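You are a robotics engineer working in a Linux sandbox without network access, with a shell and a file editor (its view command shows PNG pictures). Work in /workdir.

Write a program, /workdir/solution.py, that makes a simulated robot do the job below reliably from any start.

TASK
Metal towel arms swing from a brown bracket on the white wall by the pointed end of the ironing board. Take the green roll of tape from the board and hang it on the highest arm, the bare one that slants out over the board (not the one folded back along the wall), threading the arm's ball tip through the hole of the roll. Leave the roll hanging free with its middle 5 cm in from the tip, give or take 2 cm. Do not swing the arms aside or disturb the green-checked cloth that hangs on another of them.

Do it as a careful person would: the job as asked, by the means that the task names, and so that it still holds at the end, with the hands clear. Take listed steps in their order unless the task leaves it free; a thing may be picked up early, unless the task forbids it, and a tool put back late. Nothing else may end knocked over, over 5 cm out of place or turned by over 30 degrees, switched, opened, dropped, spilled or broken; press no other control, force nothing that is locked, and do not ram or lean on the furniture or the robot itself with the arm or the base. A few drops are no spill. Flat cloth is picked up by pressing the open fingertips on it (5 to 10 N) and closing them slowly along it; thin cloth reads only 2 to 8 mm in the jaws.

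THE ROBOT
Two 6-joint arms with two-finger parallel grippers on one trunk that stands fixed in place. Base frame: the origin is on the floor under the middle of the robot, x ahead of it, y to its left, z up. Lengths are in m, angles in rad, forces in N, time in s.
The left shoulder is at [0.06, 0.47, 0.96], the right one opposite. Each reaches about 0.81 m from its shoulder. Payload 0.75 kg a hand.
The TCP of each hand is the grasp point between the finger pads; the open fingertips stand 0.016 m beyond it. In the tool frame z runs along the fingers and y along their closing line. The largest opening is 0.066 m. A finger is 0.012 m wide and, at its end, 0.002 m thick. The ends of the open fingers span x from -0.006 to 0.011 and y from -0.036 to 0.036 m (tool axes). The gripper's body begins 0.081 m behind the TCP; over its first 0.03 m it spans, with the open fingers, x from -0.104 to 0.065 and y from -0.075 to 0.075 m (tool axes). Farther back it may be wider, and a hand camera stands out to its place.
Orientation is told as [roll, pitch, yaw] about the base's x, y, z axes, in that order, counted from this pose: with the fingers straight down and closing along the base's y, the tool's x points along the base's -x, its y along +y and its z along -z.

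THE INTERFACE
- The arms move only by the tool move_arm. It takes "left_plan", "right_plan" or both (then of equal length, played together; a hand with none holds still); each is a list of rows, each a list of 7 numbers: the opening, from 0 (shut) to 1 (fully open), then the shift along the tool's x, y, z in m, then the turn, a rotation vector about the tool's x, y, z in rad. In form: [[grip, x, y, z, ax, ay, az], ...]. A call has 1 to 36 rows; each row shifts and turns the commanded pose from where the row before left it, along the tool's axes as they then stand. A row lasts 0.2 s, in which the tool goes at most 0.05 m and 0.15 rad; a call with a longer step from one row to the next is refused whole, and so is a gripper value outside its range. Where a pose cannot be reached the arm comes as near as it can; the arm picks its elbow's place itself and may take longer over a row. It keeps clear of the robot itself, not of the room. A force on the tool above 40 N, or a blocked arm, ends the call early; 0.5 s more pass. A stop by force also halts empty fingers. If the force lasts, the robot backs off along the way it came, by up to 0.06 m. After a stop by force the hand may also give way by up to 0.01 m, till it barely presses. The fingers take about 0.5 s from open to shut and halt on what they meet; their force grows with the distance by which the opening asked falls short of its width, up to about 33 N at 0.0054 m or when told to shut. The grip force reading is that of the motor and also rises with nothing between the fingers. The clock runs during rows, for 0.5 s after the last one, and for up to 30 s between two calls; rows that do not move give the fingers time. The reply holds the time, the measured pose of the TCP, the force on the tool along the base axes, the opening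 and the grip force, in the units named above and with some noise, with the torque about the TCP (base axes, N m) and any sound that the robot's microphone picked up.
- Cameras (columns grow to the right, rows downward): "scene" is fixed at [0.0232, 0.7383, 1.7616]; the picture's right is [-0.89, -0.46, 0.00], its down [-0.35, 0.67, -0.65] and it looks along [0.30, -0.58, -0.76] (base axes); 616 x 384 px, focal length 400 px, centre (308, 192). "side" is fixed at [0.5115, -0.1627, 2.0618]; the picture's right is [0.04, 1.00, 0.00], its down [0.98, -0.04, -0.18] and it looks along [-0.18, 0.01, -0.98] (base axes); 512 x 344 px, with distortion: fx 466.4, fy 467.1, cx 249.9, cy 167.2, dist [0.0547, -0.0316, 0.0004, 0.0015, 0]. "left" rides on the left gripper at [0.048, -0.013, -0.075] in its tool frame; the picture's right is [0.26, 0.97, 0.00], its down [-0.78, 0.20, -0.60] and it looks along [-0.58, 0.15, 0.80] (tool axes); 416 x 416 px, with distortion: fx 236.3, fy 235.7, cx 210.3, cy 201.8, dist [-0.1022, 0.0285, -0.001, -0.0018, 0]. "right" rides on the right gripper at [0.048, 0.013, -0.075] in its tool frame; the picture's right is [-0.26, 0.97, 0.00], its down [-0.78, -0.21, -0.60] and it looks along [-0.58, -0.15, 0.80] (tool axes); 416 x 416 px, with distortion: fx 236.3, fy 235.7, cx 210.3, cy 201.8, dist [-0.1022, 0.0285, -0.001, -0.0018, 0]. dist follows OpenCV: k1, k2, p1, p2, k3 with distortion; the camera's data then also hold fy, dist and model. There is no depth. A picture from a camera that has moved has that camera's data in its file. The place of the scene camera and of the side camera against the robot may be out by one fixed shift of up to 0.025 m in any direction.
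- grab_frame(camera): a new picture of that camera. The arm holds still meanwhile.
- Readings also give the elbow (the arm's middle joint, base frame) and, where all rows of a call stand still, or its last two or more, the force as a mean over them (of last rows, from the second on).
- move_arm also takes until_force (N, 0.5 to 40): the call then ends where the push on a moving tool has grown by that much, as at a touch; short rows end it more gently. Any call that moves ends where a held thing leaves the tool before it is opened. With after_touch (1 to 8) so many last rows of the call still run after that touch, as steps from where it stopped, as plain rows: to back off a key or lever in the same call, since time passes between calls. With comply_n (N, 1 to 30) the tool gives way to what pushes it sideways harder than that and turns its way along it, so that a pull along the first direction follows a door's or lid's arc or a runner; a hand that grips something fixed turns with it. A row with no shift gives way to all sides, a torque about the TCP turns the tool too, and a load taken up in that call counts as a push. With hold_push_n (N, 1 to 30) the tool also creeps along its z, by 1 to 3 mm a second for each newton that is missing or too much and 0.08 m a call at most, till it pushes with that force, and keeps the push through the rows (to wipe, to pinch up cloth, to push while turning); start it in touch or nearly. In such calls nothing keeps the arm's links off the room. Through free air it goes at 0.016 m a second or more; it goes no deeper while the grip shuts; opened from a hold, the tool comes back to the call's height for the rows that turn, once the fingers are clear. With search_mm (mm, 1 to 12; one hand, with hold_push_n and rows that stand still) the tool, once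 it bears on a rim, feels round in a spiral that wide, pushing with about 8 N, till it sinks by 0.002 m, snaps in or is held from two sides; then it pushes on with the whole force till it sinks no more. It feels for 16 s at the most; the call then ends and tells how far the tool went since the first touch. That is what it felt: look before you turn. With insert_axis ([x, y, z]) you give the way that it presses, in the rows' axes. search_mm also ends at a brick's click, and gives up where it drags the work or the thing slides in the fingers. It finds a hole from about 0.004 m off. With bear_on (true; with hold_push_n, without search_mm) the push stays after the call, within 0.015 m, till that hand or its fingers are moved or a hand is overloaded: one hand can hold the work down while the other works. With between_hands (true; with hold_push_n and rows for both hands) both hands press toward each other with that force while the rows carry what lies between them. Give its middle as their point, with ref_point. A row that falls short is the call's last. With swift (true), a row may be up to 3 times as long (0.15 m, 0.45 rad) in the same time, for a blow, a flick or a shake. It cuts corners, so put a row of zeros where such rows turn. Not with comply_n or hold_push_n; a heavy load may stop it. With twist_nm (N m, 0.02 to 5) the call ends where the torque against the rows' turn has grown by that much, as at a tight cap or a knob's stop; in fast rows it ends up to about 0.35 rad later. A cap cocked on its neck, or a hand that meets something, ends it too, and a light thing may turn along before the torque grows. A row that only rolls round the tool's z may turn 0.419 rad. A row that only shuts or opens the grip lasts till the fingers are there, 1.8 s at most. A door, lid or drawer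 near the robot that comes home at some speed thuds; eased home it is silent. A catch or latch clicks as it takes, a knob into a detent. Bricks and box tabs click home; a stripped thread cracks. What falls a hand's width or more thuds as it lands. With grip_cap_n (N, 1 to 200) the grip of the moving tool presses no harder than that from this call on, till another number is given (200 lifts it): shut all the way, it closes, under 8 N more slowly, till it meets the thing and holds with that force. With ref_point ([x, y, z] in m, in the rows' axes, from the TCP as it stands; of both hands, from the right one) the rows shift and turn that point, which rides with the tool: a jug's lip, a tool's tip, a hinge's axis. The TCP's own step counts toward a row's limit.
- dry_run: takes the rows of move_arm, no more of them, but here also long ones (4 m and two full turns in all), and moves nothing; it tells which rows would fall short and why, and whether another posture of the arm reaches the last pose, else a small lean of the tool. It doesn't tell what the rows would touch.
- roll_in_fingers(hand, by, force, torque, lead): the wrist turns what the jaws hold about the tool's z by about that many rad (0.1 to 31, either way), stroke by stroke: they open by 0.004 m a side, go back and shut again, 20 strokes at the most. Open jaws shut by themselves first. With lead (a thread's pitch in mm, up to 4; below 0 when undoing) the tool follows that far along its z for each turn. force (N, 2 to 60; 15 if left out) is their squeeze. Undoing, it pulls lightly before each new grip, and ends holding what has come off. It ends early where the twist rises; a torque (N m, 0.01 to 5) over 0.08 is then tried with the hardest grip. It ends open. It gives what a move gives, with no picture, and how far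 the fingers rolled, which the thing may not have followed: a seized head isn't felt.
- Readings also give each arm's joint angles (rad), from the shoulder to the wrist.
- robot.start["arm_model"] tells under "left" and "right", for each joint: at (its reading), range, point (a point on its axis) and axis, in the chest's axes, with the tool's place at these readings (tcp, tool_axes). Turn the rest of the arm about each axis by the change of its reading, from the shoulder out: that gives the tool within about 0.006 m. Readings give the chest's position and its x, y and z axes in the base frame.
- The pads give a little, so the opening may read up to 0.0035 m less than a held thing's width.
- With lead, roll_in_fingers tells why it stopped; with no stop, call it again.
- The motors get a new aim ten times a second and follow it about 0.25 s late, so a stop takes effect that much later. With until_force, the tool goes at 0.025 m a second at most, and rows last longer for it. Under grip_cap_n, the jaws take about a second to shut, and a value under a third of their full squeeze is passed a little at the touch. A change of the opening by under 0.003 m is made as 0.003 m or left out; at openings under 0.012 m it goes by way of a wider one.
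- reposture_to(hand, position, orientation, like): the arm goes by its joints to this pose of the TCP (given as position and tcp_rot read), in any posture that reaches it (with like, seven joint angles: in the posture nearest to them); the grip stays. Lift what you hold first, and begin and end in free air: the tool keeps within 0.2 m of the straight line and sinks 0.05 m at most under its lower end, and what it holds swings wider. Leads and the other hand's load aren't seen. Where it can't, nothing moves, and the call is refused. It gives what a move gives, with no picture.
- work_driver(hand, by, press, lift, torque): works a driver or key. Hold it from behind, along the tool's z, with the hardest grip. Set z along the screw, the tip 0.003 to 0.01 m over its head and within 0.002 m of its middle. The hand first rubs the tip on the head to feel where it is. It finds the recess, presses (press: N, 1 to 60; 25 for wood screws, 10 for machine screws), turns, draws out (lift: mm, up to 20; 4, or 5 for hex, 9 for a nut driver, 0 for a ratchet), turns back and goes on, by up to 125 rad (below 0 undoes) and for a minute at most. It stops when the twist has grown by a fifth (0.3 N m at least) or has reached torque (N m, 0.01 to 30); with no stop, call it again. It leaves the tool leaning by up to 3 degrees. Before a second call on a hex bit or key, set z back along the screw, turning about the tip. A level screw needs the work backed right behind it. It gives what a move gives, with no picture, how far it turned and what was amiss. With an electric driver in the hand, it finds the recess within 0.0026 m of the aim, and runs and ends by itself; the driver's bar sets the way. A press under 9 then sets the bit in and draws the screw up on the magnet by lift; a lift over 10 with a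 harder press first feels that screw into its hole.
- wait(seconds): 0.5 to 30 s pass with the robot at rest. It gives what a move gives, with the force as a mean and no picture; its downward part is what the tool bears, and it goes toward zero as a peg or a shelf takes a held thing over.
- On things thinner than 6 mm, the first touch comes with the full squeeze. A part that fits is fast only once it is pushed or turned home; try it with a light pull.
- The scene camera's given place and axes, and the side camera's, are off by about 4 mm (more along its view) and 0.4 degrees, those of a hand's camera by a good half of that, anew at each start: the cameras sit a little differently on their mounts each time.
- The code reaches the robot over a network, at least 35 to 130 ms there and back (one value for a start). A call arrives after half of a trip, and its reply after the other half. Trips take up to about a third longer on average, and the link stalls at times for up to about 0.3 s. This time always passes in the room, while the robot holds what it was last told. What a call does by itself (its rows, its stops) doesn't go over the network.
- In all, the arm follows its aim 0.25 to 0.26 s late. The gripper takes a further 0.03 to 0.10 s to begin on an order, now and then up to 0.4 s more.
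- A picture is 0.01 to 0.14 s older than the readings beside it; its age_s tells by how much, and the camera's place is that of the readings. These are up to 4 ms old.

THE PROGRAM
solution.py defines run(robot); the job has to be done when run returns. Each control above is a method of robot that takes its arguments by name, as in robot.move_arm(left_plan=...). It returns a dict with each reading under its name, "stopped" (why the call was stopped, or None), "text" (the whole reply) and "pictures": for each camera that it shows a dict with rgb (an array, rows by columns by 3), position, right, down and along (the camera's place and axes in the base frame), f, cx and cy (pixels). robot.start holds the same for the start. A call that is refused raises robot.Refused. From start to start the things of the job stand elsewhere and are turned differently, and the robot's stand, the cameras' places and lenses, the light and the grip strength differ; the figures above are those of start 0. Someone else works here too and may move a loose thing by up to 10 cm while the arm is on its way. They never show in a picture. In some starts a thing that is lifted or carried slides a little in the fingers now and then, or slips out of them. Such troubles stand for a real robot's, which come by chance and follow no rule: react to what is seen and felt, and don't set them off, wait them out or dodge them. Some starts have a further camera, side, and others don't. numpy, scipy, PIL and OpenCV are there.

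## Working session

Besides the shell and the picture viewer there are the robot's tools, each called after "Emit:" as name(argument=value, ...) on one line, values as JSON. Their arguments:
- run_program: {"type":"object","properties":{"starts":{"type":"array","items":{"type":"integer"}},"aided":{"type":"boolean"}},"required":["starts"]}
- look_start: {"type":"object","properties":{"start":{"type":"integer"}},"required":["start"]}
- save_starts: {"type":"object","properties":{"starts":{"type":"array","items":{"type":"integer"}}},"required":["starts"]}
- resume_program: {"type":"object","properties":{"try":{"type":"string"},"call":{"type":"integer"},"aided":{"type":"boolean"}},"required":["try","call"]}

Start 0 reads:
t: 0.0
left_position: [0.2783, 0.6274, 1.1347]
left_tcp_rot: [-0.018, 0.023, 0.0]
left_wrist_force: [0.6, 0.4, -0.4]
left_moment: [-0.03, 0.0, 0.02]
left_gripper_width: 0.0661
left_grip_force: 0.2
left_joint angles: [-0.625, -0.253, 0.0, 1.592, 0.0, 1.831, -0.625]
left_elbow: [0.046, 0.4599, 1.265]
right_position: [0.2951, -0.1964, 1.1421]
right_tcp_rot: [-0.009, 0.007, 0.0]
right_wrist_force: [-0.3, -0.8, -0.1]
right_moment: [0.07, 0.02, 0.04]
right_gripper_width: 0.0661
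right_grip_force: 0.0
right_joint angles: [0.86, 0.052, 0.0, 1.229, 0.0, 1.871, 0.859]
right_elbow: [0.1088, -0.4129, 1.2559]
chest position: [-0.0002, 0.0002, 0.9599]
chest axes: [[1.0, -0.0002, 0.0], [0.0002, 1.0, 0.0], [0.0, 0.0, 1.0]]
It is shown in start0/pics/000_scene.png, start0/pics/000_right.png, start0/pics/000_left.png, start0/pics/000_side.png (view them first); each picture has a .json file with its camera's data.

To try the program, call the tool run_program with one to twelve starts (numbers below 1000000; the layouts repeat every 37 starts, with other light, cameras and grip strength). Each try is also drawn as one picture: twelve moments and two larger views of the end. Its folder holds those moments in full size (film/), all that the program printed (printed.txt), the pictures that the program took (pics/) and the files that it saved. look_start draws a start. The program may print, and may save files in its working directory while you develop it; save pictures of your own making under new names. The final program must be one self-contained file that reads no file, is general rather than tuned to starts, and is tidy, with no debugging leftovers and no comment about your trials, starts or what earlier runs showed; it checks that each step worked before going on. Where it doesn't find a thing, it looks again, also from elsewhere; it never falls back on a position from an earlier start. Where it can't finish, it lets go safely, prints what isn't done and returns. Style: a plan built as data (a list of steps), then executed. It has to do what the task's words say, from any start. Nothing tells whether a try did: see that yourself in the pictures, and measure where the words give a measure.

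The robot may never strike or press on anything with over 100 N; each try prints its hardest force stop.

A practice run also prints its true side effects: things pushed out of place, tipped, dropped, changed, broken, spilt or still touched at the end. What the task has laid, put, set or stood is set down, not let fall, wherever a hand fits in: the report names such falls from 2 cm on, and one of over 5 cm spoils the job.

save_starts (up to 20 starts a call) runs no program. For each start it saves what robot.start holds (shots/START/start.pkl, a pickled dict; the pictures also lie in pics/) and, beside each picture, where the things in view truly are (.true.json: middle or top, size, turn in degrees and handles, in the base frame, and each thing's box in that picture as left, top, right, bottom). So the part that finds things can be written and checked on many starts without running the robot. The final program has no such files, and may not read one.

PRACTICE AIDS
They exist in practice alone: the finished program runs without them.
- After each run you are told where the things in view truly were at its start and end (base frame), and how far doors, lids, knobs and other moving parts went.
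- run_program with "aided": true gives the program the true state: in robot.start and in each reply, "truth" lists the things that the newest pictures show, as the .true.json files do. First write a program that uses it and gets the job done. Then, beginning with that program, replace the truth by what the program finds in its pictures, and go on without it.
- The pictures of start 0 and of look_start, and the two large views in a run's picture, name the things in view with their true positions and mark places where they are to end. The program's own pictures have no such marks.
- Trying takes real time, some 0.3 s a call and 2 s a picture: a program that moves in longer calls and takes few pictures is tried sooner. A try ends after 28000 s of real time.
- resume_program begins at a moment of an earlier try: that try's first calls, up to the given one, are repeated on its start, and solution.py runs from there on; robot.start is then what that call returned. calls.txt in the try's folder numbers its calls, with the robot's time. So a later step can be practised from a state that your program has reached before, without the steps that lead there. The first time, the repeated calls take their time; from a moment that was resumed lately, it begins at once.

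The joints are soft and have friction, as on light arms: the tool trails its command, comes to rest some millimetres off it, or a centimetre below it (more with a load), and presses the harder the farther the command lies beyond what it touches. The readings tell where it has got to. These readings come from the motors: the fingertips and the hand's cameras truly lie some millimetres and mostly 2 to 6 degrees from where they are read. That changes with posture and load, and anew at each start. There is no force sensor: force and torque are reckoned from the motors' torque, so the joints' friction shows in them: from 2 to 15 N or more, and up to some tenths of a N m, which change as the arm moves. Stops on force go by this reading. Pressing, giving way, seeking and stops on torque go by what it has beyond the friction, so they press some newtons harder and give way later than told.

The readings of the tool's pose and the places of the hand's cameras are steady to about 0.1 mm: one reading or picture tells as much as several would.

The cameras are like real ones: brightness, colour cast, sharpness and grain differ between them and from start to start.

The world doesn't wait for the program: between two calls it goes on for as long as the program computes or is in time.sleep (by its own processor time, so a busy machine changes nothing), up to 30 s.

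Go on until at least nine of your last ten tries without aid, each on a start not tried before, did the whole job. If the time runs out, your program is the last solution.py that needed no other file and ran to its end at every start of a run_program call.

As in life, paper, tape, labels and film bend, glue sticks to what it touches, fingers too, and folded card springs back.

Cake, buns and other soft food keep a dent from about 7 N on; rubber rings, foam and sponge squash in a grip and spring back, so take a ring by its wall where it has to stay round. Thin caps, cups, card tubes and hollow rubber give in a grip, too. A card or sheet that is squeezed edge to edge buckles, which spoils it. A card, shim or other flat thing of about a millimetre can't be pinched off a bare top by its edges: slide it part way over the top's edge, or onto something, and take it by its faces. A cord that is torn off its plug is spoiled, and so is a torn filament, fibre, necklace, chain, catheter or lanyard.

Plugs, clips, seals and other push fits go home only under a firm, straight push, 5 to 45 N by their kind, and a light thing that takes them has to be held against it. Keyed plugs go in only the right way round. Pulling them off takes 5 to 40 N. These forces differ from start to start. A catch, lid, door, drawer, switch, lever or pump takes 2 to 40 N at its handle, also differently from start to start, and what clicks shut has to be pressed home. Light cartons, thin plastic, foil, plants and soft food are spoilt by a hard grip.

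```bash
cd /workdir; ls -laR . | head -50; for f in start0/pics/*.json; do echo $f; cat $f; echo; done; nproc; free -g; python3 -c "import cv2, scipy, numpy; print(cv2.__version__, scipy.__version__, numpy.__version__)"; python3 --version
```

```text
.:
total 16
drwxr-xr-x  4 agent agent 4096 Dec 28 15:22 .
drwxr-xr-x 22 root  root  4096 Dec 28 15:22 ..
drwxr-xr-x  2 agent agent 4096 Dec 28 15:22 pics
drwxr-xr-x  3 agent agent 4096 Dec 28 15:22 start0

./pics:
total 8
drwxr-xr-x 2 agent agent 4096 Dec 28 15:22 .
drwxr-xr-x 4 agent agent 4096 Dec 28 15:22 ..

./start0:
total 12
drwxr-xr-x 3 agent agent 4096 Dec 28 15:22 .
drwxr-xr-x 4 agent agent 4096 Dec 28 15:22 ..
drwxr-xr-x 2 agent agent 4096 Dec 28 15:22 pics

./start0/pics:
total 1156
drwxr-xr-x 2 agent agent   4096 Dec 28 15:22 .
drwxr-xr-x 3 agent agent   4096 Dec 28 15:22 ..
-rw-r--r-- 1 agent agent    276 Jan  1  1970 000_left.json
-rw-r--r-- 1 agent agent 262858 Jan  1  1970 000_left.png
-rw-r--r-- 1 agent agent    278 Jan  1  1970 000_right.json
-rw-r--r-- 1 agent agent 255703 Jan  1  1970 000_right.png
-rw-r--r-- 1 agent agent    199 Jan  1  1970 000_scene.json
-rw-r--r-- 1 agent agent 381106 Jan  1  1970 000_scene.png
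-rw-r--r-- 1 agent agent    274 Jan  1  1970 000_side.json
-rw-r--r-- 1 agent agent 248260 Jan  1  1970 000_side.png
start0/pics/000_left.json
{"position": [0.2329, 0.6154, 1.211], "right": [-0.2553, 0.9668, -0.0107], "down": [0.7883, 0.2146, 0.5766], "along": [0.5596, 0.1388, -0.817], "f": 236.3, "cx": 210.3, "cy": 201.8, "fy": 235.7, "dist": [-0.1022, 0.0285, -0.001, -0.0018, 0], "model": "radial", "age_s": 0.026}
start0/pics/000_right.json
{"position": [0.249, -0.1827, 1.2172], "right": [0.2566, 0.9665, -0.0094], "down": [0.7787, -0.201, 0.5943], "along": [0.5725, -0.1598, -0.8042], "f": 236.3, "cx": 210.3, "cy": 201.8, "fy": 235.7, "dist": [-0.1022, 0.0285, -0.001, -0.0018, 0], "model": "radial", "age_s": 0.019}
start0/pics/000_scene.json
{"position": [0.0232, 0.7383, 1.7616], "right": [-0.8888, -0.4583, 0.0], "down": [-0.3475, 0.6738, -0.6521], "along": [0.2989, -0.5795, -0.7582], "f": 399.7, "cx": 308.0, "cy": 192.0, "age_s": 0.024}
start0/pics/000_side.json
{"position": [0.5115, -0.1627, 2.0618], "right": [0.0379, 0.9993, 0.0], "down": [0.9833, -0.0373, -0.178], "along": [-0.1779, 0.0068, -0.984], "f": 466.4, "cx": 249.9, "cy": 167.2, "fy": 467.1, "dist": [0.0547, -0.0316, 0.0004, 0.0015, 0], "model": "radial", "age_s": 0.035}
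2
               total        used        free      shared  buff/cache   available
Mem:               3           0           3           0           0           3
Swap:              0           0           0
4.12.0 1.16.1 2.3.5
Python 3.13.15
```

View /workdir/start0/pics/000_scene.png

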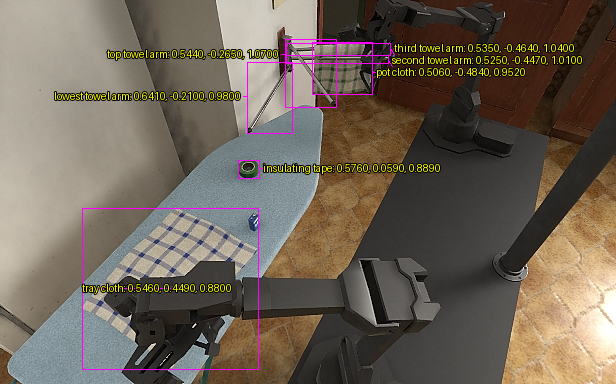

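View /workdir/start0/pics/000_side.png

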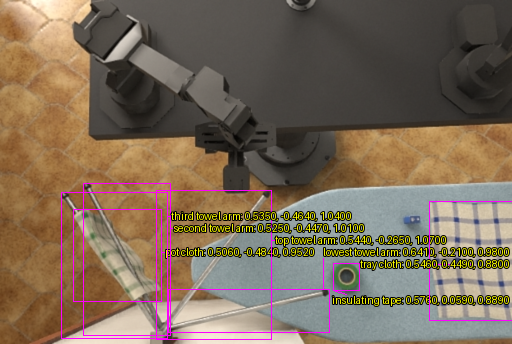

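View /workdir/start0/pics/000_left.png

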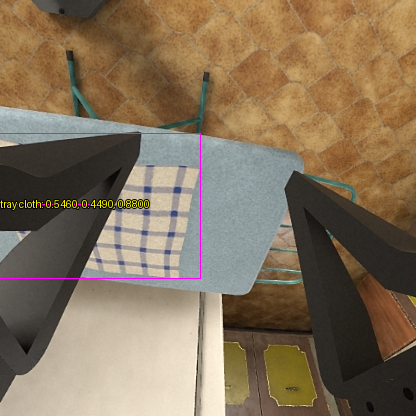

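View /workdir/start0/pics/000_right.png

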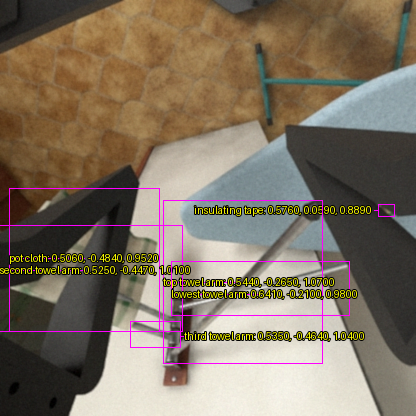

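Emit:
save_starts(starts=[0,1,2,3,4,5,6,7,8,9,10,11,12,13,14,15,16,17,18,19])

```text
shots/0: start.pkl, pics/000_scene.true.json, pics/000_right.true.json, pics/000_left.true.json, pics/000_side.true.json
shots/1: start.pkl, pics/000_scene.true.json, pics/000_right.true.json, pics/000_left.true.json, pics/000_side.true.json
shots/2: start.pkl, pics/000_scene.true.json, pics/000_right.true.json, pics/000_left.true.json, pics/000_side.true.json
shots/3: start.pkl, pics/000_scene.true.json, pics/000_right.true.json, pics/000_left.true.json, pics/000_side.true.json
shots/4: start.pkl, pics/000_scene.true.json, pics/000_right.true.json, pics/000_left.true.json, pics/000_side.true.json
shots/5: start.pkl, pics/000_scene.true.json, pics/000_right.true.json, pics/000_left.true.json, pics/000_side.true.json
shots/6: start.pkl, pics/000_scene.true.json, pics/000_right.true.json, pics/000_left.true.json, pics/000_side.true.json
shots/7: start.pkl, pics/000_scene.true.json, pics/000_right.true.json, pics/000_left.true.json, pics/000_side.true.json
shots/8: start.pkl, pics/000_scene.true.json, pics/000_right.true.json, pics/000_left.true.json, pics/000_side.true.json
shots/9: start.pkl, pics/000_scene.true.json, pics/000_right.true.json, pics/000_left.true.json, pics/000_side.true.json
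shots/10: start.pkl, pics/000_scene.true.json, pics/000_right.true.json, pics/000_left.true.json, pics/000_side.true.json
shots/11: start.pkl, pics/000_scene.true.json, pics/000_right.true.json, pics/000_left.true.json, pics/000_side.true.json
shots/12: start.pkl, pics/000_scene.true.json, pics/000_right.true.json, pics/000_left.true.json, pics/000_side.true.json
shots/13: start.pkl, pics/000_scene.true.json, pics/000_right.true.json, pics/000_left.true.json, pics/000_side.true.json
shots/14: start.pkl, pics/000_scene.true.json, pics/000_right.true.json, pics/000_left.true.json, pics/000_side.true.json
shots/15: start.pkl, pics/000_scene.true.json, pics/000_right.true.json, pics/000_left.true.json, pics/000_side.true.json
shots/16: start.pkl, pics/000_scene.true.json, pics/000_right.true.json, pics/000_left.true.json, pics/000_side.true.json
shots/17: start.pkl, pics/000_scene.true.json, pics/000_right.true.json, pics/000_left.true.json, pics/000_side.true.json
shots/18: start.pkl, pics/000_scene.true.json, pics/000_right.true.json, pics/000_left.true.json, pics/000_side.true.json
shots/19: start.pkl, pics/000_scene.true.json, pics/000_right.true.json, pics/000_left.true.json, pics/000_side.true.json
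```

```bash
cd /workdir; ls -R shots/0; for c in scene side right; do cat shots/0/pics/000_$c.true.json; echo; done; python3 -c "
import pickle,numpy as np
d=pickle.load(open('shots/0/start.pkl','rb'))
for k,v in d.items():
    if k=='pictures':
        for c,p in v.items():
            print(c,{a:(b.shape if hasattr(b,'shape') and a=='rgb' else b) for a,b in p.items()})
    else: print(k,repr(v))
"
```

```text
shots/0:
pics
start.pkl

shots/0/pics:
000_left.json
000_left.png
000_left.true.json
000_right.json
000_right.png
000_right.true.json
000_scene.json
000_scene.png
000_scene.true.json
000_side.json
000_side.png
000_side.true.json
{"time_s": 0.0, "things": [{"name": "insulating tape", "centre": [0.576, 0.059, 0.889], "size": [0.062, 0.062, 0.019], "yaw": 89.0, "tilt": 0, "foot_top_z": [0.879, 0.898], "box": [238, 160, 259, 178]}, {"name": "pot cloth", "centre": [0.506, -0.484, 0.952], "corners": [[0.603, -0.431, 0.905], [0.589, -0.403, 0.864], [0.4, -0.534, 1.044], [0.423, -0.566, 0.923]], "top_z": 1.051, "own_corners": [[0.589, -0.403, 0.864], [0.413, -0.532, 0.85], [0.42, -0.562, 0.873], [0.601, -0.428, 0.857]], "lies_open": 0.14, "box": [312, 42, 372, 94]}, {"name": "top towel arm", "centre": [0.544, -0.265, 1.07], "handles": [[0.424, -0.164, 1.07]], "moves": "turns", "axis": [0.0, 0.0, 1.0], "pivot": [0.669, -0.37, 1.07], "now": 42.0, "shut_open": [0.0, 122.0], "box": [285, 39, 336, 107]}, {"name": "second towel arm", "centre": [0.525, -0.447, 1.01], "handles": [[0.386, -0.52, 1.01]], "moves": "turns", "axis": [0.0, 0.0, 1.0], "pivot": [0.669, -0.37, 1.01], "now": 110.0, "shut_open": [0.0, 122.0], "box": [286, 55, 388, 63]}, {"name": "third towel arm", "centre": [0.535, -0.464, 1.04], "handles": [[0.407, -0.554, 1.04]], "moves": "turns", "axis": [0.0, 0.0, 1.0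], "pivot": [0.669, -0.37, 1.04], "now": 117.0, "shut_open": [0.0, 122.0], "box": [286, 43, 390, 55]}, {"name": "lowest towel arm", "centre": [0.641, -0.21, 0.98], "handles": [[0.613, -0.055, 0.98]], "moves": "turns", "axis": [0.0, 0.0, 1.0], "pivot": [0.669, -0.37, 0.98], "now": 2.0, "shut_open": [0.0, 122.0], "box": [247, 62, 292, 133]}, {"name": "tray cloth", "centre": [0.546, 0.449, 0.88], "corners": [[0.682, 0.276, 0.88], [0.683, 0.618, 0.88], [0.401, 0.627, 0.88], [0.4, 0.285, 0.88]], "top_z": 0.881, "own_corners": [[0.401, 0.627, 0.88], [0.4, 0.285, 0.88], [0.682, 0.276, 0.88], [0.683, 0.618, 0.88]], "lies_open": 1.0, "box": [82, 208, 258, 369]}]}
{"time_s": 0.0, "things": [{"name": "insulating tape", "centre": [0.576, 0.059, 0.889], "size": [0.062, 0.062, 0.019], "yaw": 89.0, "tilt": 0, "foot_top_z": [0.879, 0.898], "box": [333, 263, 359, 290]}, {"name": "pot cloth", "centre": [0.506, -0.484, 0.952], "corners": [[0.603, -0.431, 0.905], [0.589, -0.403, 0.864], [0.4, -0.534, 1.044], [0.423, -0.566, 0.923]], "top_z": 1.051, "own_corners": [[0.589, -0.403, 0.864], [0.413, -0.532, 0.85], [0.42, -0.562, 0.873], [0.601, -0.428, 0.857]], "lies_open": 0.14, "box": [73, 209, 161, 301]}, {"name": "top towel arm", "centre": [0.544, -0.265, 1.07], "handles": [[0.424, -0.164, 1.07]], "moves": "turns", "axis": [0.0, 0.0, 1.0], "pivot": [0.669, -0.37, 1.07], "now": 42.0, "shut_open": [0.0, 122.0], "box": [156, 190, 271, 339]}, {"name": "second towel arm", "centre": [0.525, -0.447, 1.01], "handles": [[0.386, -0.52, 1.01]], "moves": "turns", "axis": [0.0, 0.0, 1.0], "pivot": [0.669, -0.37, 1.01], "now": 110.0, "shut_open": [0.0, 122.0], "box": [83, 183, 170, 335]}, {"name": "third towel arm", "centre": [0.535, -0.464, 1.04], "handles": [[0.407, -0.554, 1.04]], "moves": "turns", "axis":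 [0.0, 0.0, 1.0], "pivot": [0.669, -0.37, 1.04], "now": 117.0, "shut_open": [0.0, 122.0], "box": [61, 192, 167, 338]}, {"name": "lowest towel arm", "centre": [0.641, -0.21, 0.98], "handles": [[0.613, -0.055, 0.98]], "moves": "turns", "axis": [0.0, 0.0, 1.0], "pivot": [0.669, -0.37, 0.98], "now": 2.0, "shut_open": [0.0, 122.0], "box": [168, 289, 329, 332]}, {"name": "tray cloth", "centre": [0.546, 0.449, 0.88], "corners": [[0.682, 0.276, 0.88], [0.683, 0.618, 0.88], [0.401, 0.627, 0.88], [0.4, 0.285, 0.88]], "top_z": 0.881, "own_corners": [[0.401, 0.627, 0.88], [0.4, 0.285, 0.88], [0.682, 0.276, 0.88], [0.683, 0.618, 0.88]], "lies_open": 1.0, "box": [429, 201, 517, 320]}]}
{"time_s": 0.0, "things": [{"name": "insulating tape", "centre": [0.576, 0.059, 0.889], "size": [0.062, 0.062, 0.019], "yaw": 89.0, "tilt": 0, "foot_top_z": [0.879, 0.898], "box": [378, 204, 394, 216]}, {"name": "pot cloth", "centre": [0.506, -0.484, 0.952], "corners": [[0.603, -0.431, 0.905], [0.589, -0.403, 0.864], [0.4, -0.534, 1.044], [0.423, -0.566, 0.923]], "top_z": 1.051, "own_corners": [[0.589, -0.403, 0.864], [0.413, -0.532, 0.85], [0.42, -0.562, 0.873], [0.601, -0.428, 0.857]], "lies_open": 0.14, "box": [9, 188, 159, 331]}, {"name": "top towel arm", "centre": [0.544, -0.265, 1.07], "handles": [[0.424, -0.164, 1.07]], "moves": "turns", "axis": [0.0, 0.0, 1.0], "pivot": [0.669, -0.37, 1.07], "now": 42.0, "shut_open": [0.0, 122.0], "box": [163, 200, 322, 363]}, {"name": "second towel arm", "centre": [0.525, -0.447, 1.01], "handles": [[0.386, -0.52, 1.01]], "moves": "turns", "axis": [0.0, 0.0, 1.0], "pivot": [0.669, -0.37, 1.01], "now": 110.0, "shut_open": [0.0, 122.0], "box": [-12, 225, 182, 331]}, {"name": "third towel arm", "centre": [0.535, -0.464, 1.04], "handles": [[0.407, -0.554, 1.04]], "moves":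 "turns", "axis": [0.0, 0.0, 1.0], "pivot": [0.669, -0.37, 1.04], "now": 117.0, "shut_open": [0.0, 122.0], "box": [130, 321, 180, 347]}, {"name": "lowest towel arm", "centre": [0.641, -0.21, 0.98], "handles": [[0.613, -0.055, 0.98]], "moves": "turns", "axis": [0.0, 0.0, 1.0], "pivot": [0.669, -0.37, 0.98], "now": 2.0, "shut_open": [0.0, 122.0], "box": [171, 261, 349, 315]}, {"name": "tray cloth", "centre": [0.546, 0.449, 0.88], "corners": [[0.682, 0.276, 0.88], [0.683, 0.618, 0.88], [0.401, 0.627, 0.88], [0.4, 0.285, 0.88]], "top_z": 0.881, "own_corners": [[0.401, 0.627, 0.88], [0.4, 0.285, 0.88], [0.682, 0.276, 0.88], [0.683, 0.618, 0.88]], "lies_open": 1.0}]}
stopped None
text 't: 0.0\nleft_position: [0.2783, 0.6274, 1.1347]\nleft_tcp_rot: [-0.018, 0.023, 0.0]\nleft_wrist_force: [0.6, 0.4, -0.4]\nleft_moment: [-0.03, 0.0, 0.02]\nleft_gripper_width: 0.0661\nleft_grip_force: 0.2\nleft_joint angles: [-0.625, -0.253, 0.0, 1.592, 0.0, 1.831, -0.625]\nleft_elbow: [0.046, 0.4599, 1.265]\nright_position: [0.2951, -0.1964, 1.1421]\nright_tcp_rot: [-0.009, 0.007, 0.0]\nright_wrist_force: [-0.3, -0.8, -0.1]\nright_moment: [0.07, 0.02, 0.04]\nright_gripper_width: 0.0661\nright_grip_force: 0.0\nright_joint angles: [0.86, 0.052, 0.0, 1.229, 0.0, 1.871, 0.859]\nright_elbow: [0.1088, -0.4129, 1.2559]\nchest position: [-0.0002, 0.0002, 0.9599]\nchest axes: [[1.0, -0.0002, 0.0], [0.0002, 1.0, 0.0], [0.0, 0.0, 1.0]]'
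t 0.0
left_position [0.2783, 0.6274, 1.1347]
left_tcp_rot [-0.018, 0.023, 0.0]
left_wrist_force [0.6, 0.4, -0.4]
left_moment [-0.03, 0.0, 0.02]
left_gripper_width 0.0661
left_grip_force 0.2
left_joint angles [-0.625, -0.253, 0.0, 1.592, 0.0, 1.831, -0.625]
left_elbow [0.046, 0.4599, 1.265]
right_position [0.2951, -0.1964, 1.1421]
right_tcp_rot [-0.009, 0.007, 0.0]
right_wrist_force [-0.3, -0.8, -0.1]
right_moment [0.07, 0.02, 0.04]
right_gripper_width 0.0661
right_grip_force 0.0
right_joint angles [0.86, 0.052, 0.0, 1.229, 0.0, 1.871, 0.859]
right_elbow [0.1088, -0.4129, 1.2559]
chest position [-0.0002, 0.0002, 0.9599]
chest axes [[1.0, -0.0002, 0.0], [0.0002, 1.0, 0.0], [0.0, 0.0, 1.0]]
scene {'position': array([0.0232, 0.7383, 1.7616]), 'right': array([-0.8888, -0.4583,  0.    ]), 'down': array([-0.3475,  0.6738, -0.6521]), 'along': array([ 0.2989, -0.5795, -0.7582]), 'f': 399.7, 'cx': 308.0, 'cy': 192.0, 'age_s': 0.024, 'rgb': (384, 616, 3)}
right {'position': array([ 0.249 , -0.1827,  1.2172]), 'right': array([ 0.2566,  0.9665, -0.0094]), 'down': array([ 0.7787, -0.201 ,  0.5943]), 'along': array([ 0.5725, -0.1598, -0.8042]), 'f': 236.3, 'cx': 210.3, 'cy': 201.8, 'fy': 235.7, 'dist': array([-0.1022,  0.0285, -0.001 , -0.0018,  0.    ]), 'model': 'radial', 'age_s': 0.019, 'rgb': (416, 416, 3)}
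left {'position': array([0.2329, 0.6154, 1.211 ]), 'right': array([-0.2553,  0.9668, -0.0107]), 'down': array([0.7883, 0.2146, 0.5766]), 'along': array([ 0.5596,  0.1388, -0.817 ]), 'f': 236.3, 'cx': 210.3, 'cy': 201.8, 'fy': 235.7, 'dist': array([-0.1022,  0.0285, -0.001 , -0.0018,  0.    ]), 'model': 'radial', 'age_s': 0.026, 'rgb': (416, 416, 3)}
side {'position': array([ 0.5115, -0.1627,  2.0618]), 'right': array([0.0379, 0.9993, 0.    ]), 'down': array([ 0.9833, -0.0373, -0.178 ]), 'along': array([-0.1779,  0.0068, -0.984 ]), 'f': 466.4, 'cx': 249.9, 'cy': 167.2, 'fy': 467.1, 'dist': array([ 0.0547, -0.0316,  0.0004,  0.0015,  0.    ]), 'model': 'radial', 'age_s': 0.035, 'rgb': (344, 512, 3)}
arm_model {'left': {'at': [-0.62448, -0.25272, 0.0, 1.59122, 0.0, 1.83137, -0.62483], 'range': [[-3.05433, 3.05433], [-1.81514, 1.22173], [0.0, 0.0], [0.03491, 3.10669], [-3.05433, 3.05433], [-1.8326, 2.19911], [-3.05433, 3.05433]], 'point': [[0.06, 0.47, -0.0481], [0.06, 0.47, 0.0], [0.06, 0.47, 0.0], [0.0459, 0.4599, 0.3054], [0.2038, 0.5737, 0.3514], [0.2828, 0.6306, 0.3744], [0.2804, 0.6288, 0.2697]], 'axis': [[0.0, 0.0, -1.0], [-0.5847, 0.8112, 0.0], [0.0, 0.0, 0.0], [-0.5847, 0.8112, 0.0], [-0.7895, -0.569, -0.2301], [-0.5847, 0.8112, 0.0], [0.0231, 0.0166, 0.9996]], 'slides': [False, False, False, False, False, False, False], 'tcp': [0.2782, 0.6272, 0.1747], 'tool_axes': [[-0.9998, -0.0002, 0.0223], [-0.0006, 0.9999, -0.0166], [-0.0223, -0.0166, -0.9996]]}, 'right': {'at': [0.86097, 0.05271, 0.0, 1.22924, 0.00017, 1.87029, 0.8594], 'range': [[-3.05433, 3.05433], [-1.81514, 1.22173], [0.0, 0.0], [0.03491, 3.10669], [-3.05433, 3.05433], [-1.8326, 2.19911], [-3.05433, 3.05433]], 'point': [[0.06, -0.47, -0.048], [0.06, -0.47, 0.0], [0.06, -0.47, 0.0], [0.109, -0.4129, 0.2965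], [0.234, -0.2675, 0.3534], [0.2965, -0.1948, 0.3819], [0.2957, -0.1957, 0.2772]], 'axis': [[0.0, 0.0, 1.0], [-0.7585, 0.6517, 0.0], [0.0, 0.0, 0.0], [-0.7585, 0.6517, 0.0], [0.6247, 0.727, 0.2849], [-0.7585, 0.6517, 0.0001], [-0.007, -0.008, -0.9999]], 'slides': [False, False, False, False, False, False, False], 'tcp': [0.2951, -0.1964, 0.1822], 'tool_axes': [[-1.0, -0.0007, 0.0062], [-0.0008, 1.0, -0.008], [-0.0062, -0.008, -0.9999]]}}
```

Emit:
save_starts(starts=[20,21,22,23,24,25,26,27,28,29,30,31,32,33,34,35,36,37,38,39])

```text
shots/20: start.pkl, pics/000_scene.true.json, pics/000_right.true.json, pics/000_left.true.json, pics/000_side.true.json
shots/21: start.pkl, pics/000_scene.true.json, pics/000_right.true.json, pics/000_left.true.json, pics/000_side.true.json
shots/22: start.pkl, pics/000_scene.true.json, pics/000_right.true.json, pics/000_left.true.json, pics/000_side.true.json
shots/23: start.pkl, pics/000_scene.true.json, pics/000_right.true.json, pics/000_left.true.json, pics/000_side.true.json
shots/24: start.pkl, pics/000_scene.true.json, pics/000_right.true.json, pics/000_left.true.json, pics/000_side.true.json
shots/25: start.pkl, pics/000_scene.true.json, pics/000_right.true.json, pics/000_left.true.json, pics/000_side.true.json
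shots/26: start.pkl, pics/000_scene.true.json, pics/000_right.true.json, pics/000_left.true.json, pics/000_side.true.json
shots/27: start.pkl, pics/000_scene.true.json, pics/000_right.true.json, pics/000_left.true.json, pics/000_side.true.json
shots/28: start.pkl, pics/000_scene.true.json, pics/000_right.true.json, pics/000_left.true.json, pics/000_side.true.json
shots/29: start.pkl, pics/000_scene.true.json, pics/000_right.true.json, pics/000_left.true.json, pics/000_side.true.json
shots/30: start.pkl, pics/000_scene.true.json, pics/000_right.true.json, pics/000_left.true.json, pics/000_side.true.json
shots/31: start.pkl, pics/000_scene.true.json, pics/000_right.true.json, pics/000_left.true.json, pics/000_side.true.json
shots/32: start.pkl, pics/000_scene.true.json, pics/000_right.true.json, pics/000_left.true.json, pics/000_side.true.json
shots/33: start.pkl, pics/000_scene.true.json, pics/000_right.true.json, pics/000_left.true.json, pics/000_side.true.json
shots/34: start.pkl, pics/000_scene.true.json, pics/000_right.true.json, pics/000_left.true.json, pics/000_side.true.json
shots/35: start.pkl, pics/000_scene.true.json, pics/000_right.true.json, pics/000_left.true.json, pics/000_side.true.json
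shots/36: start.pkl, pics/000_scene.true.json, pics/000_right.true.json, pics/000_left.true.json, pics/000_side.true.json
shots/37: start.pkl, pics/000_scene.true.json, pics/000_right.true.json, pics/000_left.true.json, pics/000_side.true.json
shots/38: start.pkl, pics/000_scene.true.json, pics/000_right.true.json, pics/000_left.true.json, pics/000_side.true.json
shots/39: start.pkl, pics/000_scene.true.json, pics/000_right.true.json, pics/000_left.true.json, pics/000_side.true.json
```

```bash
cd /workdir; cat > tab.py <<'E'
import pickle,json,glob,os,numpy as np
for s in sorted(int(x) for x in os.listdir('shots')):
    d=pickle.load(open(f'shots/{s}/start.pkl','rb'))
    T={}
    for f in glob.glob(f'shots/{s}/pics/*.true.json'):
        for t in json.load(open(f))['things']: T[t['name']]=t
    tp=T.get('insulating tape'); a=T.get('top towel arm')
    print(s,list(d['pictures']),'tape',tp['centre'],tp['size'],'piv',a['pivot'],'tip',a['handles'][0],'ang',[T[n+' towel arm']['now'] for n in ('top','third','second','lowest')],'dir %.0f'%np.degrees(np.arctan2(a['handles'][0][1]-a['pivot'][1],a['handles'][0][0]-a['pivot'][0])),'R',d['right_position'],'L',d['left_position'], 'ch',d['chest position'],[n for n in T if 'arm' not in n and n not in('insulating tape','pot cloth','tray cloth')])
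E
python3 tab.py
```

```text
0 ['scene', 'right', 'left', 'side'] tape [0.576, 0.059, 0.889] [0.062, 0.062, 0.019] piv [0.669, -0.37, 1.07] tip [0.424, -0.164, 1.07] ang [42.0, 117.0, 110.0, 2.0] dir 140 R [0.2951, -0.1964, 1.1421] L [0.2783, 0.6274, 1.1347] ch [-0.0002, 0.0002, 0.9599] []
1 ['scene', 'right', 'left', 'side'] tape [0.528, 0.279, 0.889] [0.062, 0.062, 0.019] piv [0.719, -0.27, 1.07] tip [0.474, -0.064, 1.07] ang [42.0, 117.0, 110.0, 2.0] dir 140 R [0.2839, -0.0616, 1.1405] L [0.2836, 0.2136, 1.1419] ch [0.0, 0.0, 0.9602] ['block battery']Traceback (most recent call last):
  File "/workdir/tab.py", line 8, in <module>
    print(s,list(d['pictures']),'tape',tp['centre'],tp['size'],'piv',a['pivot'],'tip',a['handles'][0],'ang',[T[n+' towel arm']['now'] for n in ('top','third','second','lowest')],'dir %.0f'%np.degrees(np.arctan2(a['handles'][0][1]-a['pivot'][1],a['handles'][0][0]-a['pivot'][0])),'R',d['right_position'],'L',d['left_position'], 'ch',d['chest position'],[n for n in T if 'arm' not in n and n not in('insulating tape','pot cloth','tray cloth')])
                                                                                                             ~^^^^^^^^^^^^^^^^
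KeyError: 'third towel arm'
```

```bash
cd /workdir; sed -i "s/\[T\[n+' towel arm'\]\['now'\] for/[T.get(n+' towel arm',{}).get('now') for/" tab.py; python3 tab.py; python3 - <<'E'
import pickle,numpy as np,cv2
for cam,name,nc in (('scene','m_scene',3),('side','m_side',4)):
  for part in range(2):
    ims=[]
    for s in range(part*12,part*12+12):
        d=pickle.load(open(f'/workdir/shots/{s}/start.pkl','rb'))
        p=d['pictures'].get(cam)
        im=cv2.resize(p['rgb'][:,:,::-1],(616,384) if cam=='scene' else (480,330)).copy()
        cv2.putText(im,f"{s} {p['rgb'].shape[:2]}",(5,20),0,0.6,(0,255,255),2)
        ims.append(im)
    cv2.imwrite(f'/workdir/{name}{part}.png',np.vstack([np.hstack(ims[i:i+nc]) for i in range(0,12,nc)]))
E
```

```text
0 ['scene', 'right', 'left', 'side'] tape [0.576, 0.059, 0.889] [0.062, 0.062, 0.019] piv [0.669, -0.37, 1.07] tip [0.424, -0.164, 1.07] ang [42.0, 117.0, 110.0, 2.0] dir 140 R [0.2951, -0.1964, 1.1421] L [0.2783, 0.6274, 1.1347] ch [-0.0002, 0.0002, 0.9599] []
1 ['scene', 'right', 'left', 'side'] tape [0.528, 0.279, 0.889] [0.062, 0.062, 0.019] piv [0.719, -0.27, 1.07] tip [0.474, -0.064, 1.07] ang [42.0, 117.0, 110.0, 2.0] dir 140 R [0.2839, -0.0616, 1.1405] L [0.2836, 0.2136, 1.1419] ch [0.0, 0.0, 0.9602] ['block battery']
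2 ['scene', 'right', 'left', 'side'] tape [0.358, 0.113, 0.889] [0.062, 0.062, 0.019] piv [0.719, -0.32, 1.07] tip [0.474, -0.114, 1.07] ang [42.0, None, 110.0, None] dir 140 R [0.2689, -0.1091, 1.1408] L [0.2754, 0.0917, 1.1414] ch [-0.0001, -0.0001, 0.9599] ['block battery']
3 ['scene', 'right', 'left', 'side'] tape [0.428, 0.193, 0.889] [0.062, 0.062, 0.019] piv [0.669, -0.47, 1.07] tip [0.424, -0.264, 1.07] ang [42.0, 117.0, 110.0, 2.0] dir 140 R [0.2828, -0.2135, 1.1425] L [0.3968, 0.4696, 1.1389] ch [0.0001, 0.0002, 0.9599] ['block battery', 'ironing board']
4 ['scene', 'right', 'left', 'side'] tape [0.526, 0.412, 0.889] [0.062, 0.062, 0.019] piv [0.669, -0.27, 1.07] tip [0.424, -0.064, 1.07] ang [42.0, 117.0, 110.0, 2.0] dir 140 R [0.2844, -0.0603, 1.1415] L [0.359, 0.3482, 1.1426] ch [0.0001, -0.0001, 0.9599] ['block battery', 'ironing board']
5 ['scene', 'right', 'left', 'side'] tape [0.381, 0.209, 0.889] [0.062, 0.062, 0.019] piv [0.669, -0.27, 1.07] tip [0.424, -0.064, 1.07] ang [42.0, 117.0, 110.0, 2.0] dir 140 R [0.2789, -0.0793, 1.1409] L [0.309, 0.1732, 1.1419] ch [-0.0003, 0.0, 0.96] ['block battery', 'ironing board']
6 ['scene', 'right', 'left', 'side'] tape [0.37, 0.346, 0.889] [0.062, 0.062, 0.019] piv [0.669, -0.27, 1.07] tip [0.424, -0.064, 1.07] ang [42.0, 117.0, 110.0, None] dir 140 R [0.3005, -0.4705, 1.1578] L [0.291, 0.2018, 1.1423] ch [0.0002, 0.0001, 0.96] ['block battery', 'table lamp switch', 'wall lamp switch', 'pendant lamp switch']
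7 ['scene', 'right', 'left', 'side'] tape [0.556, 0.243, 0.889] [0.062, 0.062, 0.019] piv [0.424, -0.381, 1.07] tip [0.396, -0.062, 1.07] ang [42.0, 116.9, 110.1, 2.0] dir 95 R [0.29, -0.4118, 0.6381] L [0.3095, 0.1733, 1.1416] ch [-0.0002, -0.0001, 0.9601] ['block battery']
8 ['scene', 'right', 'left', 'side'] tape [0.498, 0.354, 0.889] [0.062, 0.062, 0.019] piv [0.719, -0.27, 1.07] tip [0.474, -0.064, 1.07] ang [42.0, 117.0, 110.0, None] dir 140 R [0.3006, -0.4699, 1.1582] L [0.2969, 0.1943, 1.1423] ch [0.0, 0.0003, 0.9599] ['block battery', 'pantry lamp switch']
9 ['scene', 'right', 'left', 'side'] tape [0.5, 0.327, 0.889] [0.062, 0.062, 0.019] piv [0.669, -0.27, 1.07] tip [0.424, -0.064, 1.07] ang [42.0, 117.0, 110.0, 2.0] dir 140 R [0.2837, -0.0609, 1.1411] L [0.2906, 0.2033, 1.1416] ch [-0.0001, -0.0, 0.9601] ['block battery', 'ironing board']
10 ['scene', 'right', 'left', 'side'] tape [0.315, 0.278, 0.889] [0.062, 0.062, 0.019] piv [0.669, -0.27, 1.07] tip [0.424, -0.064, 1.07] ang [42.0, 117.0, 110.0, None] dir 140 R [0.3004, -0.4701, 1.1581] L [0.2915, 0.2023, 1.142] ch [-0.0001, -0.0001, 0.96] ['block battery']
11 ['scene', 'right', 'left', 'side'] tape [0.66, 0.181, 0.889] [0.062, 0.062, 0.019] piv [0.719, -0.32, 1.07] tip [0.474, -0.114, 1.07] ang [42.0, None, None, None] dir 140 R [0.2801, -0.0767, 1.1402] L [0.2518, 0.6592, 1.1602] ch [0.0001, 0.0001, 0.96] []
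12 ['scene', 'right', 'left', 'side'] tape [0.422, 0.167, 0.889] [0.062, 0.062, 0.019] piv [0.669, -0.27, 1.07] tip [0.424, -0.064, 1.07] ang [42.0, 117.0, 110.0, 2.0] dir 140 R [0.2739, -0.0973, 1.1409] L [0.259, 0.1319, 1.1419] ch [-0.0, 0.0, 0.9601] ['block battery', 'ironing board', 'pendant lamp switch']
13 ['scene', 'right', 'left', 'side'] tape [0.31, 0.194, 0.889] [0.062, 0.062, 0.019] piv [0.669, -0.27, 1.07] tip [0.424, -0.064, 1.07] ang [42.0, 117.0, 110.0, 2.0] dir 140 R [0.281, -0.0748, 1.141] L [0.2594, 0.1301, 1.1414] ch [-0.0001, 0.0001, 0.9599] ['block battery', 'ironing board']
14 ['scene', 'right', 'left', 'side'] tape [0.686, 0.228, 0.889] [0.062, 0.062, 0.019] piv [0.565, -0.381, 1.07] tip [0.537, -0.062, 1.07] ang [42.0, 116.9, 110.1, 2.0] dir 95 R [0.2762, -0.0906, 1.1412] L [0.2357, 0.6738, 1.1332] ch [0.0002, 0.0001, 0.9601] ['pendant lamp switch', 'wall lamp switch']Traceback (most recent call last):
  File "/workdir/tab.py", line 8, in <module>
    print(s,list(d['pictures']),'tape',tp['centre'],tp['size'],'piv',a['pivot'],'tip',a['handles'][0],'ang',[T.get(n+' towel arm',{}).get('now') for n in ('top','third','second','lowest')],'dir %.0f'%np.degrees(np.arctan2(a['handles'][0][1]-a['pivot'][1],a['handles'][0][0]-a['pivot'][0])),'R',d['right_position'],'L',d['left_position'], 'ch',d['chest position'],[n for n in T if 'arm' not in n and n not in('insulating tape','pot cloth','tray cloth')])
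                                                                     ~^^^^^^^^^
TypeError: 'NoneType' object is not subscriptable
```

```bash
cd /workdir; cat > tab.py <<'E'
import pickle,json,glob,os,numpy as np
for s in sorted(int(x) for x in os.listdir('shots')):
    d=pickle.load(open(f'shots/{s}/start.pkl','rb'))
    T={};seen={}
    for f in glob.glob(f'shots/{s}/pics/*.true.json'):
        for t in json.load(open(f))['things']:
            T[t['name']]=t; seen.setdefault(t['name'],[]).append(f.split('_')[-1].split('.')[0])
    tp=T.get('insulating tape'); a=T.get('top towel arm')
    print(s,len(d['pictures']),'tape',tp and tp['centre'],seen.get('insulating tape'),'piv',a and a['pivot'],'tip',a and a['handles'][0],seen.get('top towel arm'),a and 'dir %.0f'%np.degrees(np.arctan2(a['handles'][0][1]-a['pivot'][1],a['handles'][0][0]-a['pivot'][0])),'R',np.round(d['right_position'],2),'L',np.round(d['left_position'],2), 'bat',T.get('block battery',{}).get('centre'))
E
python3 tab.py
```

```text
0 4 tape [0.576, 0.059, 0.889] ['side', 'scene', 'right', 'left'] piv [0.669, -0.37, 1.07] tip [0.424, -0.164, 1.07] ['side', 'scene', 'right', 'left'] dir 140 R [ 0.3  -0.2   1.14] L [0.28 0.63 1.13] bat None
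1 4 tape [0.528, 0.279, 0.889] ['side', 'scene', 'right', 'left'] piv [0.719, -0.27, 1.07] tip [0.474, -0.064, 1.07] ['side', 'scene', 'right', 'left'] dir 140 R [ 0.28 -0.06  1.14] L [0.28 0.21 1.14] bat [0.4, 0.37, 0.904]
2 4 tape [0.358, 0.113, 0.889] ['side', 'scene', 'right', 'left'] piv [0.719, -0.32, 1.07] tip [0.474, -0.114, 1.07] ['side', 'scene', 'right', 'left'] dir 140 R [ 0.27 -0.11  1.14] L [0.28 0.09 1.14] bat [0.358, 0.28, 0.904]
3 4 tape [0.428, 0.193, 0.889] ['side', 'scene', 'right', 'left'] piv [0.669, -0.47, 1.07] tip [0.424, -0.264, 1.07] ['side', 'scene', 'right', 'left'] dir 140 R [ 0.28 -0.21  1.14] L [0.4  0.47 1.14] bat [0.35, 0.321, 0.904]
4 4 tape [0.526, 0.412, 0.889] ['side', 'scene', 'right', 'left'] piv [0.669, -0.27, 1.07] tip [0.424, -0.064, 1.07] ['side', 'scene', 'right', 'left'] dir 140 R [ 0.28 -0.06  1.14] L [0.36 0.35 1.14] bat [0.35, 0.485, 0.904]
5 4 tape [0.381, 0.209, 0.889] ['side', 'scene', 'right', 'left'] piv [0.669, -0.27, 1.07] tip [0.424, -0.064, 1.07] ['side', 'scene', 'right', 'left'] dir 140 R [ 0.28 -0.08  1.14] L [0.31 0.17 1.14] bat [0.35, 0.373, 0.904]
6 4 tape [0.37, 0.346, 0.889] ['side', 'scene', 'right', 'left'] piv [0.669, -0.27, 1.07] tip [0.424, -0.064, 1.07] ['side', 'scene', 'right', 'left'] dir 140 R [ 0.3  -0.47  1.16] L [0.29 0.2  1.14] bat [0.35, 0.427, 0.904]
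7 4 tape [0.556, 0.243, 0.889] ['side', 'scene', 'right', 'left'] piv [0.424, -0.381, 1.07] tip [0.396, -0.062, 1.07] ['side', 'scene', 'right', 'left'] dir 95 R [ 0.29 -0.41  0.64] L [0.31 0.17 1.14] bat [0.491, 0.4, 0.904]
8 4 tape [0.498, 0.354, 0.889] ['side', 'scene', 'right', 'left'] piv [0.719, -0.27, 1.07] tip [0.474, -0.064, 1.07] ['side', 'scene', 'right', 'left'] dir 140 R [ 0.3  -0.47  1.16] L [0.3  0.19 1.14] bat [0.4, 0.361, 0.904]
9 4 tape [0.5, 0.327, 0.889] ['side', 'scene', 'right', 'left'] piv [0.669, -0.27, 1.07] tip [0.424, -0.064, 1.07] ['side', 'scene', 'right', 'left'] dir 140 R [ 0.28 -0.06  1.14] L [0.29 0.2  1.14] bat [0.42, 0.33, 0.904]
10 4 tape [0.315, 0.278, 0.889] ['side', 'scene', 'right', 'left'] piv [0.669, -0.27, 1.07] tip [0.424, -0.064, 1.07] ['side', 'scene', 'right', 'left'] dir 140 R [ 0.3  -0.47  1.16] L [0.29 0.2  1.14] bat [0.35, 0.401, 0.904]
11 4 tape [0.66, 0.181, 0.889] ['side', 'scene', 'right', 'left'] piv [0.719, -0.32, 1.07] tip [0.474, -0.114, 1.07] ['side', 'scene', 'right', 'left'] dir 140 R [ 0.28 -0.08  1.14] L [0.25 0.66 1.16] bat None
12 4 tape [0.422, 0.167, 0.889] ['side', 'scene', 'right', 'left'] piv [0.669, -0.27, 1.07] tip [0.424, -0.064, 1.07] ['side', 'scene', 'right', 'left'] dir 140 R [ 0.27 -0.1   1.14] L [0.26 0.13 1.14] bat [0.35, 0.273, 0.904]
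13 4 tape [0.31, 0.194, 0.889] ['side', 'scene', 'right', 'left'] piv [0.669, -0.27, 1.07] tip [0.424, -0.064, 1.07] ['side', 'scene', 'right', 'left'] dir 140 R [ 0.28 -0.07  1.14] L [0.26 0.13 1.14] bat [0.35, 0.286, 0.904]
14 4 tape [0.686, 0.228, 0.889] ['side', 'scene', 'right', 'left'] piv [0.565, -0.381, 1.07] tip [0.537, -0.062, 1.07] ['side', 'scene', 'right', 'left'] dir 95 R [ 0.28 -0.09  1.14] L [0.24 0.67 1.13] bat None
15 4 tape [0.5, 0.4, 0.889] ['side', 'scene', 'right', 'left'] piv None tip None None None R [ 0.3  -0.47  1.16] L [0.32 0.32 1.14] bat [0.4, 0.559, 0.904]
16 4 tape [0.364, 0.207, 0.889] ['side', 'scene', 'right', 'left'] piv [0.669, -0.27, 1.07] tip [0.424, -0.064, 1.07] ['side', 'scene', 'right', 'left'] dir 140 R [ 0.28 -0.08  1.14] L [0.3  0.19 1.14] bat [0.386, 0.33, 0.904]
17 4 tape [0.48, 0.269, 0.889] ['side', 'scene', 'right', 'left'] piv [0.719, -0.22, 1.07] tip [0.474, -0.014, 1.07] ['side', 'scene', 'right', 'left'] dir 140 R [ 0.3  -0.47  1.16] L [0.3  0.19 1.14] bat [0.4, 0.419, 0.904]
18 4 tape [0.64, 0.206, 0.889] ['side', 'scene', 'right', 'left'] piv [0.565, -0.452, 1.07] tip [0.537, -0.133, 1.07] ['side', 'scene', 'right', 'left'] dir 95 R [ 0.27 -0.11  1.14] L [0.25 0.66 1.14] bat None
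19 4 tape [0.288, 0.231, 0.889] ['side', 'scene', 'right', 'left'] piv [0.669, -0.27, 1.07] tip [0.424, -0.064, 1.07] ['side', 'scene', 'right', 'left'] dir 140 R [ 0.28 -0.07  1.14] L [0.3  0.19 1.14] bat [0.35, 0.397, 0.904]
20 4 tape [0.499, 0.257, 0.889] ['side', 'scene', 'right', 'left'] piv None tip None None None R [ 0.3  -0.47  1.16] L [0.3  0.19 1.14] bat [0.321, 0.38, 0.904]
21 4 tape [0.371, 0.099, 0.889] ['side', 'scene', 'right', 'left'] piv [0.769, -0.37, 1.07] tip [0.524, -0.164, 1.07] ['side', 'scene', 'right', 'left'] dir 140 R [ 0.3  -0.18  1.14] L [0.28 0.07 1.14] bat [0.364, 0.23, 0.904]
22 4 tape [0.487, 0.277, 0.889] ['side', 'scene', 'right', 'left'] piv [0.719, -0.27, 1.07] tip [0.474, -0.064, 1.07] ['side', 'scene', 'right', 'left'] dir 140 R [ 0.28 -0.07  1.14] L [0.3  0.19 1.14] bat [0.4, 0.282, 0.904]
23 4 tape [0.511, 0.171, 0.889] ['side', 'scene', 'right', 'left'] piv [0.769, -0.37, 1.07] tip [0.524, -0.164, 1.07] ['side', 'scene', 'right', 'left'] dir 140 R [ 0.31 -0.18  1.14] L [0.28 0.09 1.14] bat [0.391, 0.23, 0.904]
24 4 tape [0.442, 0.174, 0.889] ['side', 'scene', 'right', 'left'] piv [0.669, -0.32, 1.07] tip [0.424, -0.114, 1.07] ['side', 'scene', 'right', 'left'] dir 140 R [ 0.28 -0.08  1.14] L [0.31 0.17 1.16] bat [0.35, 0.341, 0.904]
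25 4 tape [0.36, 0.298, 0.889] ['side', 'scene', 'right', 'left'] piv [0.669, -0.27, 1.07] tip [0.424, -0.064, 1.07] ['side', 'scene', 'right', 'left'] dir 140 R [ 0.28 -0.06  1.14] L [0.3  0.19 1.14] bat [0.35, 0.385, 0.904]
26 4 tape [0.56, 0.251, 0.889] ['side', 'scene', 'right', 'left'] piv [0.669, -0.27, 1.07] tip [0.424, -0.064, 1.07] ['side', 'scene', 'right', 'left'] dir 140 R [ 0.28 -0.08  1.14] L [0.29 0.2  1.18] bat [0.42, 0.33, 0.904]
27 4 tape [0.461, 0.289, 0.889] ['side', 'scene', 'right', 'left'] piv [0.719, -0.27, 1.07] tip [0.474, -0.064, 1.07] ['side', 'scene', 'right', 'left'] dir 140 R [ 0.28 -0.08  1.14] L [0.3  0.2  1.14] bat [0.4, 0.281, 0.904]
28 4 tape [0.326, 0.316, 0.889] ['side', 'scene', 'right', 'left'] piv None tip None None None R [ 0.3  -0.47  1.16] L [0.29 0.3  1.14] bat [0.364, 0.38, 0.904]
29 4 tape [0.544, 0.219, 0.889] ['side', 'scene', 'right', 'left'] piv [0.669, -0.32, 1.07] tip [0.424, -0.114, 1.07] ['side', 'scene', 'right', 'left'] dir 140 R [ 0.27 -0.09  1.14] L [0.27 0.11 1.14] bat [0.35, 0.339, 0.904]
30 4 tape [0.516, 0.281, 0.889] ['side', 'scene', 'right', 'left'] piv [0.719, -0.22, 1.07] tip [0.474, -0.014, 1.07] ['side', 'scene', 'right', 'left'] dir 140 R [ 0.28 -0.06  1.14] L [0.3  0.19 1.14] bat [0.4, 0.319, 0.904]
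31 4 tape [0.431, 0.213, 0.889] ['side', 'scene', 'right', 'left'] piv [0.819, -0.22, 1.07] tip [0.574, -0.014, 1.07] ['side', 'scene', 'right', 'left'] dir 140 R [ 0.28 -0.09  1.14] L [0.28 0.22 1.18] bat [0.379, 0.38, 0.904]
32 4 tape [0.517, 0.186, 0.889] ['side', 'scene', 'right', 'left'] piv [0.669, -0.32, 1.07] tip [0.424, -0.114, 1.07] ['side', 'scene', 'right', 'left'] dir 140 R [ 0.27 -0.11  1.14] L [0.26 0.12 1.14] bat [0.384, 0.28, 0.904]
33 4 tape [0.574, 0.187, 0.889] ['side', 'scene', 'right', 'left'] piv [0.669, -0.27, 1.07] tip [0.424, -0.064, 1.07] ['side', 'scene', 'right', 'left'] dir 140 R [ 0.27 -0.1   1.14] L [0.24 0.67 1.14] bat None
34 4 tape [0.6, 0.287, 0.889] ['side', 'scene', 'right', 'left'] piv [0.719, -0.27, 1.07] tip [0.474, -0.064, 1.07] ['side', 'scene', 'right', 'left'] dir 140 R [ 0.3  -0.47  1.16] L [0.22 0.68 1.13] bat [0.4, 0.43, 0.904]
35 4 tape [0.509, 0.269, 0.889] ['side', 'scene', 'right', 'left'] piv [0.669, -0.27, 1.07] tip [0.424, -0.064, 1.07] ['side', 'scene', 'right', 'left'] dir 140 R [ 0.3  -0.47  1.16] L [0.3  0.19 1.14] bat [0.35, 0.418, 0.904]
36 4 tape [0.506, 0.252, 0.889] ['side', 'scene', 'right', 'left'] piv [0.669, -0.37, 1.07] tip [0.424, -0.164, 1.07] ['side', 'scene', 'right', 'left'] dir 140 R [ 0.27 -0.1   1.14] L [0.25 0.66 1.13] bat [0.35, 0.317, 0.904]
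37 4 tape [0.576, 0.059, 0.889] ['side', 'scene', 'right', 'left'] piv [0.669, -0.37, 1.07] tip [0.424, -0.164, 1.07] ['side', 'scene', 'right', 'left'] dir 140 R [ 0.31 -0.17  1.14] L [0.28 0.06 1.14] bat [0.446, 0.23, 0.904]
38 4 tape [0.528, 0.279, 0.889] ['side', 'scene', 'right', 'left'] piv [0.719, -0.27, 1.07] tip [0.474, -0.064, 1.07] ['side', 'scene', 'right', 'left'] dir 140 R [ 0.28 -0.07  1.14] L [0.3  0.2  1.14] bat [0.4, 0.37, 0.904]
39 4 tape [0.358, 0.113, 0.889] ['side', 'scene', 'right', 'left'] piv [0.719, -0.32, 1.07] tip [0.474, -0.114, 1.07] ['side', 'scene', 'right', 'left'] dir 140 R [ 0.26 -0.13  1.14] L [0.27 0.11 1.14] bat [0.358, 0.28, 0.904]
```

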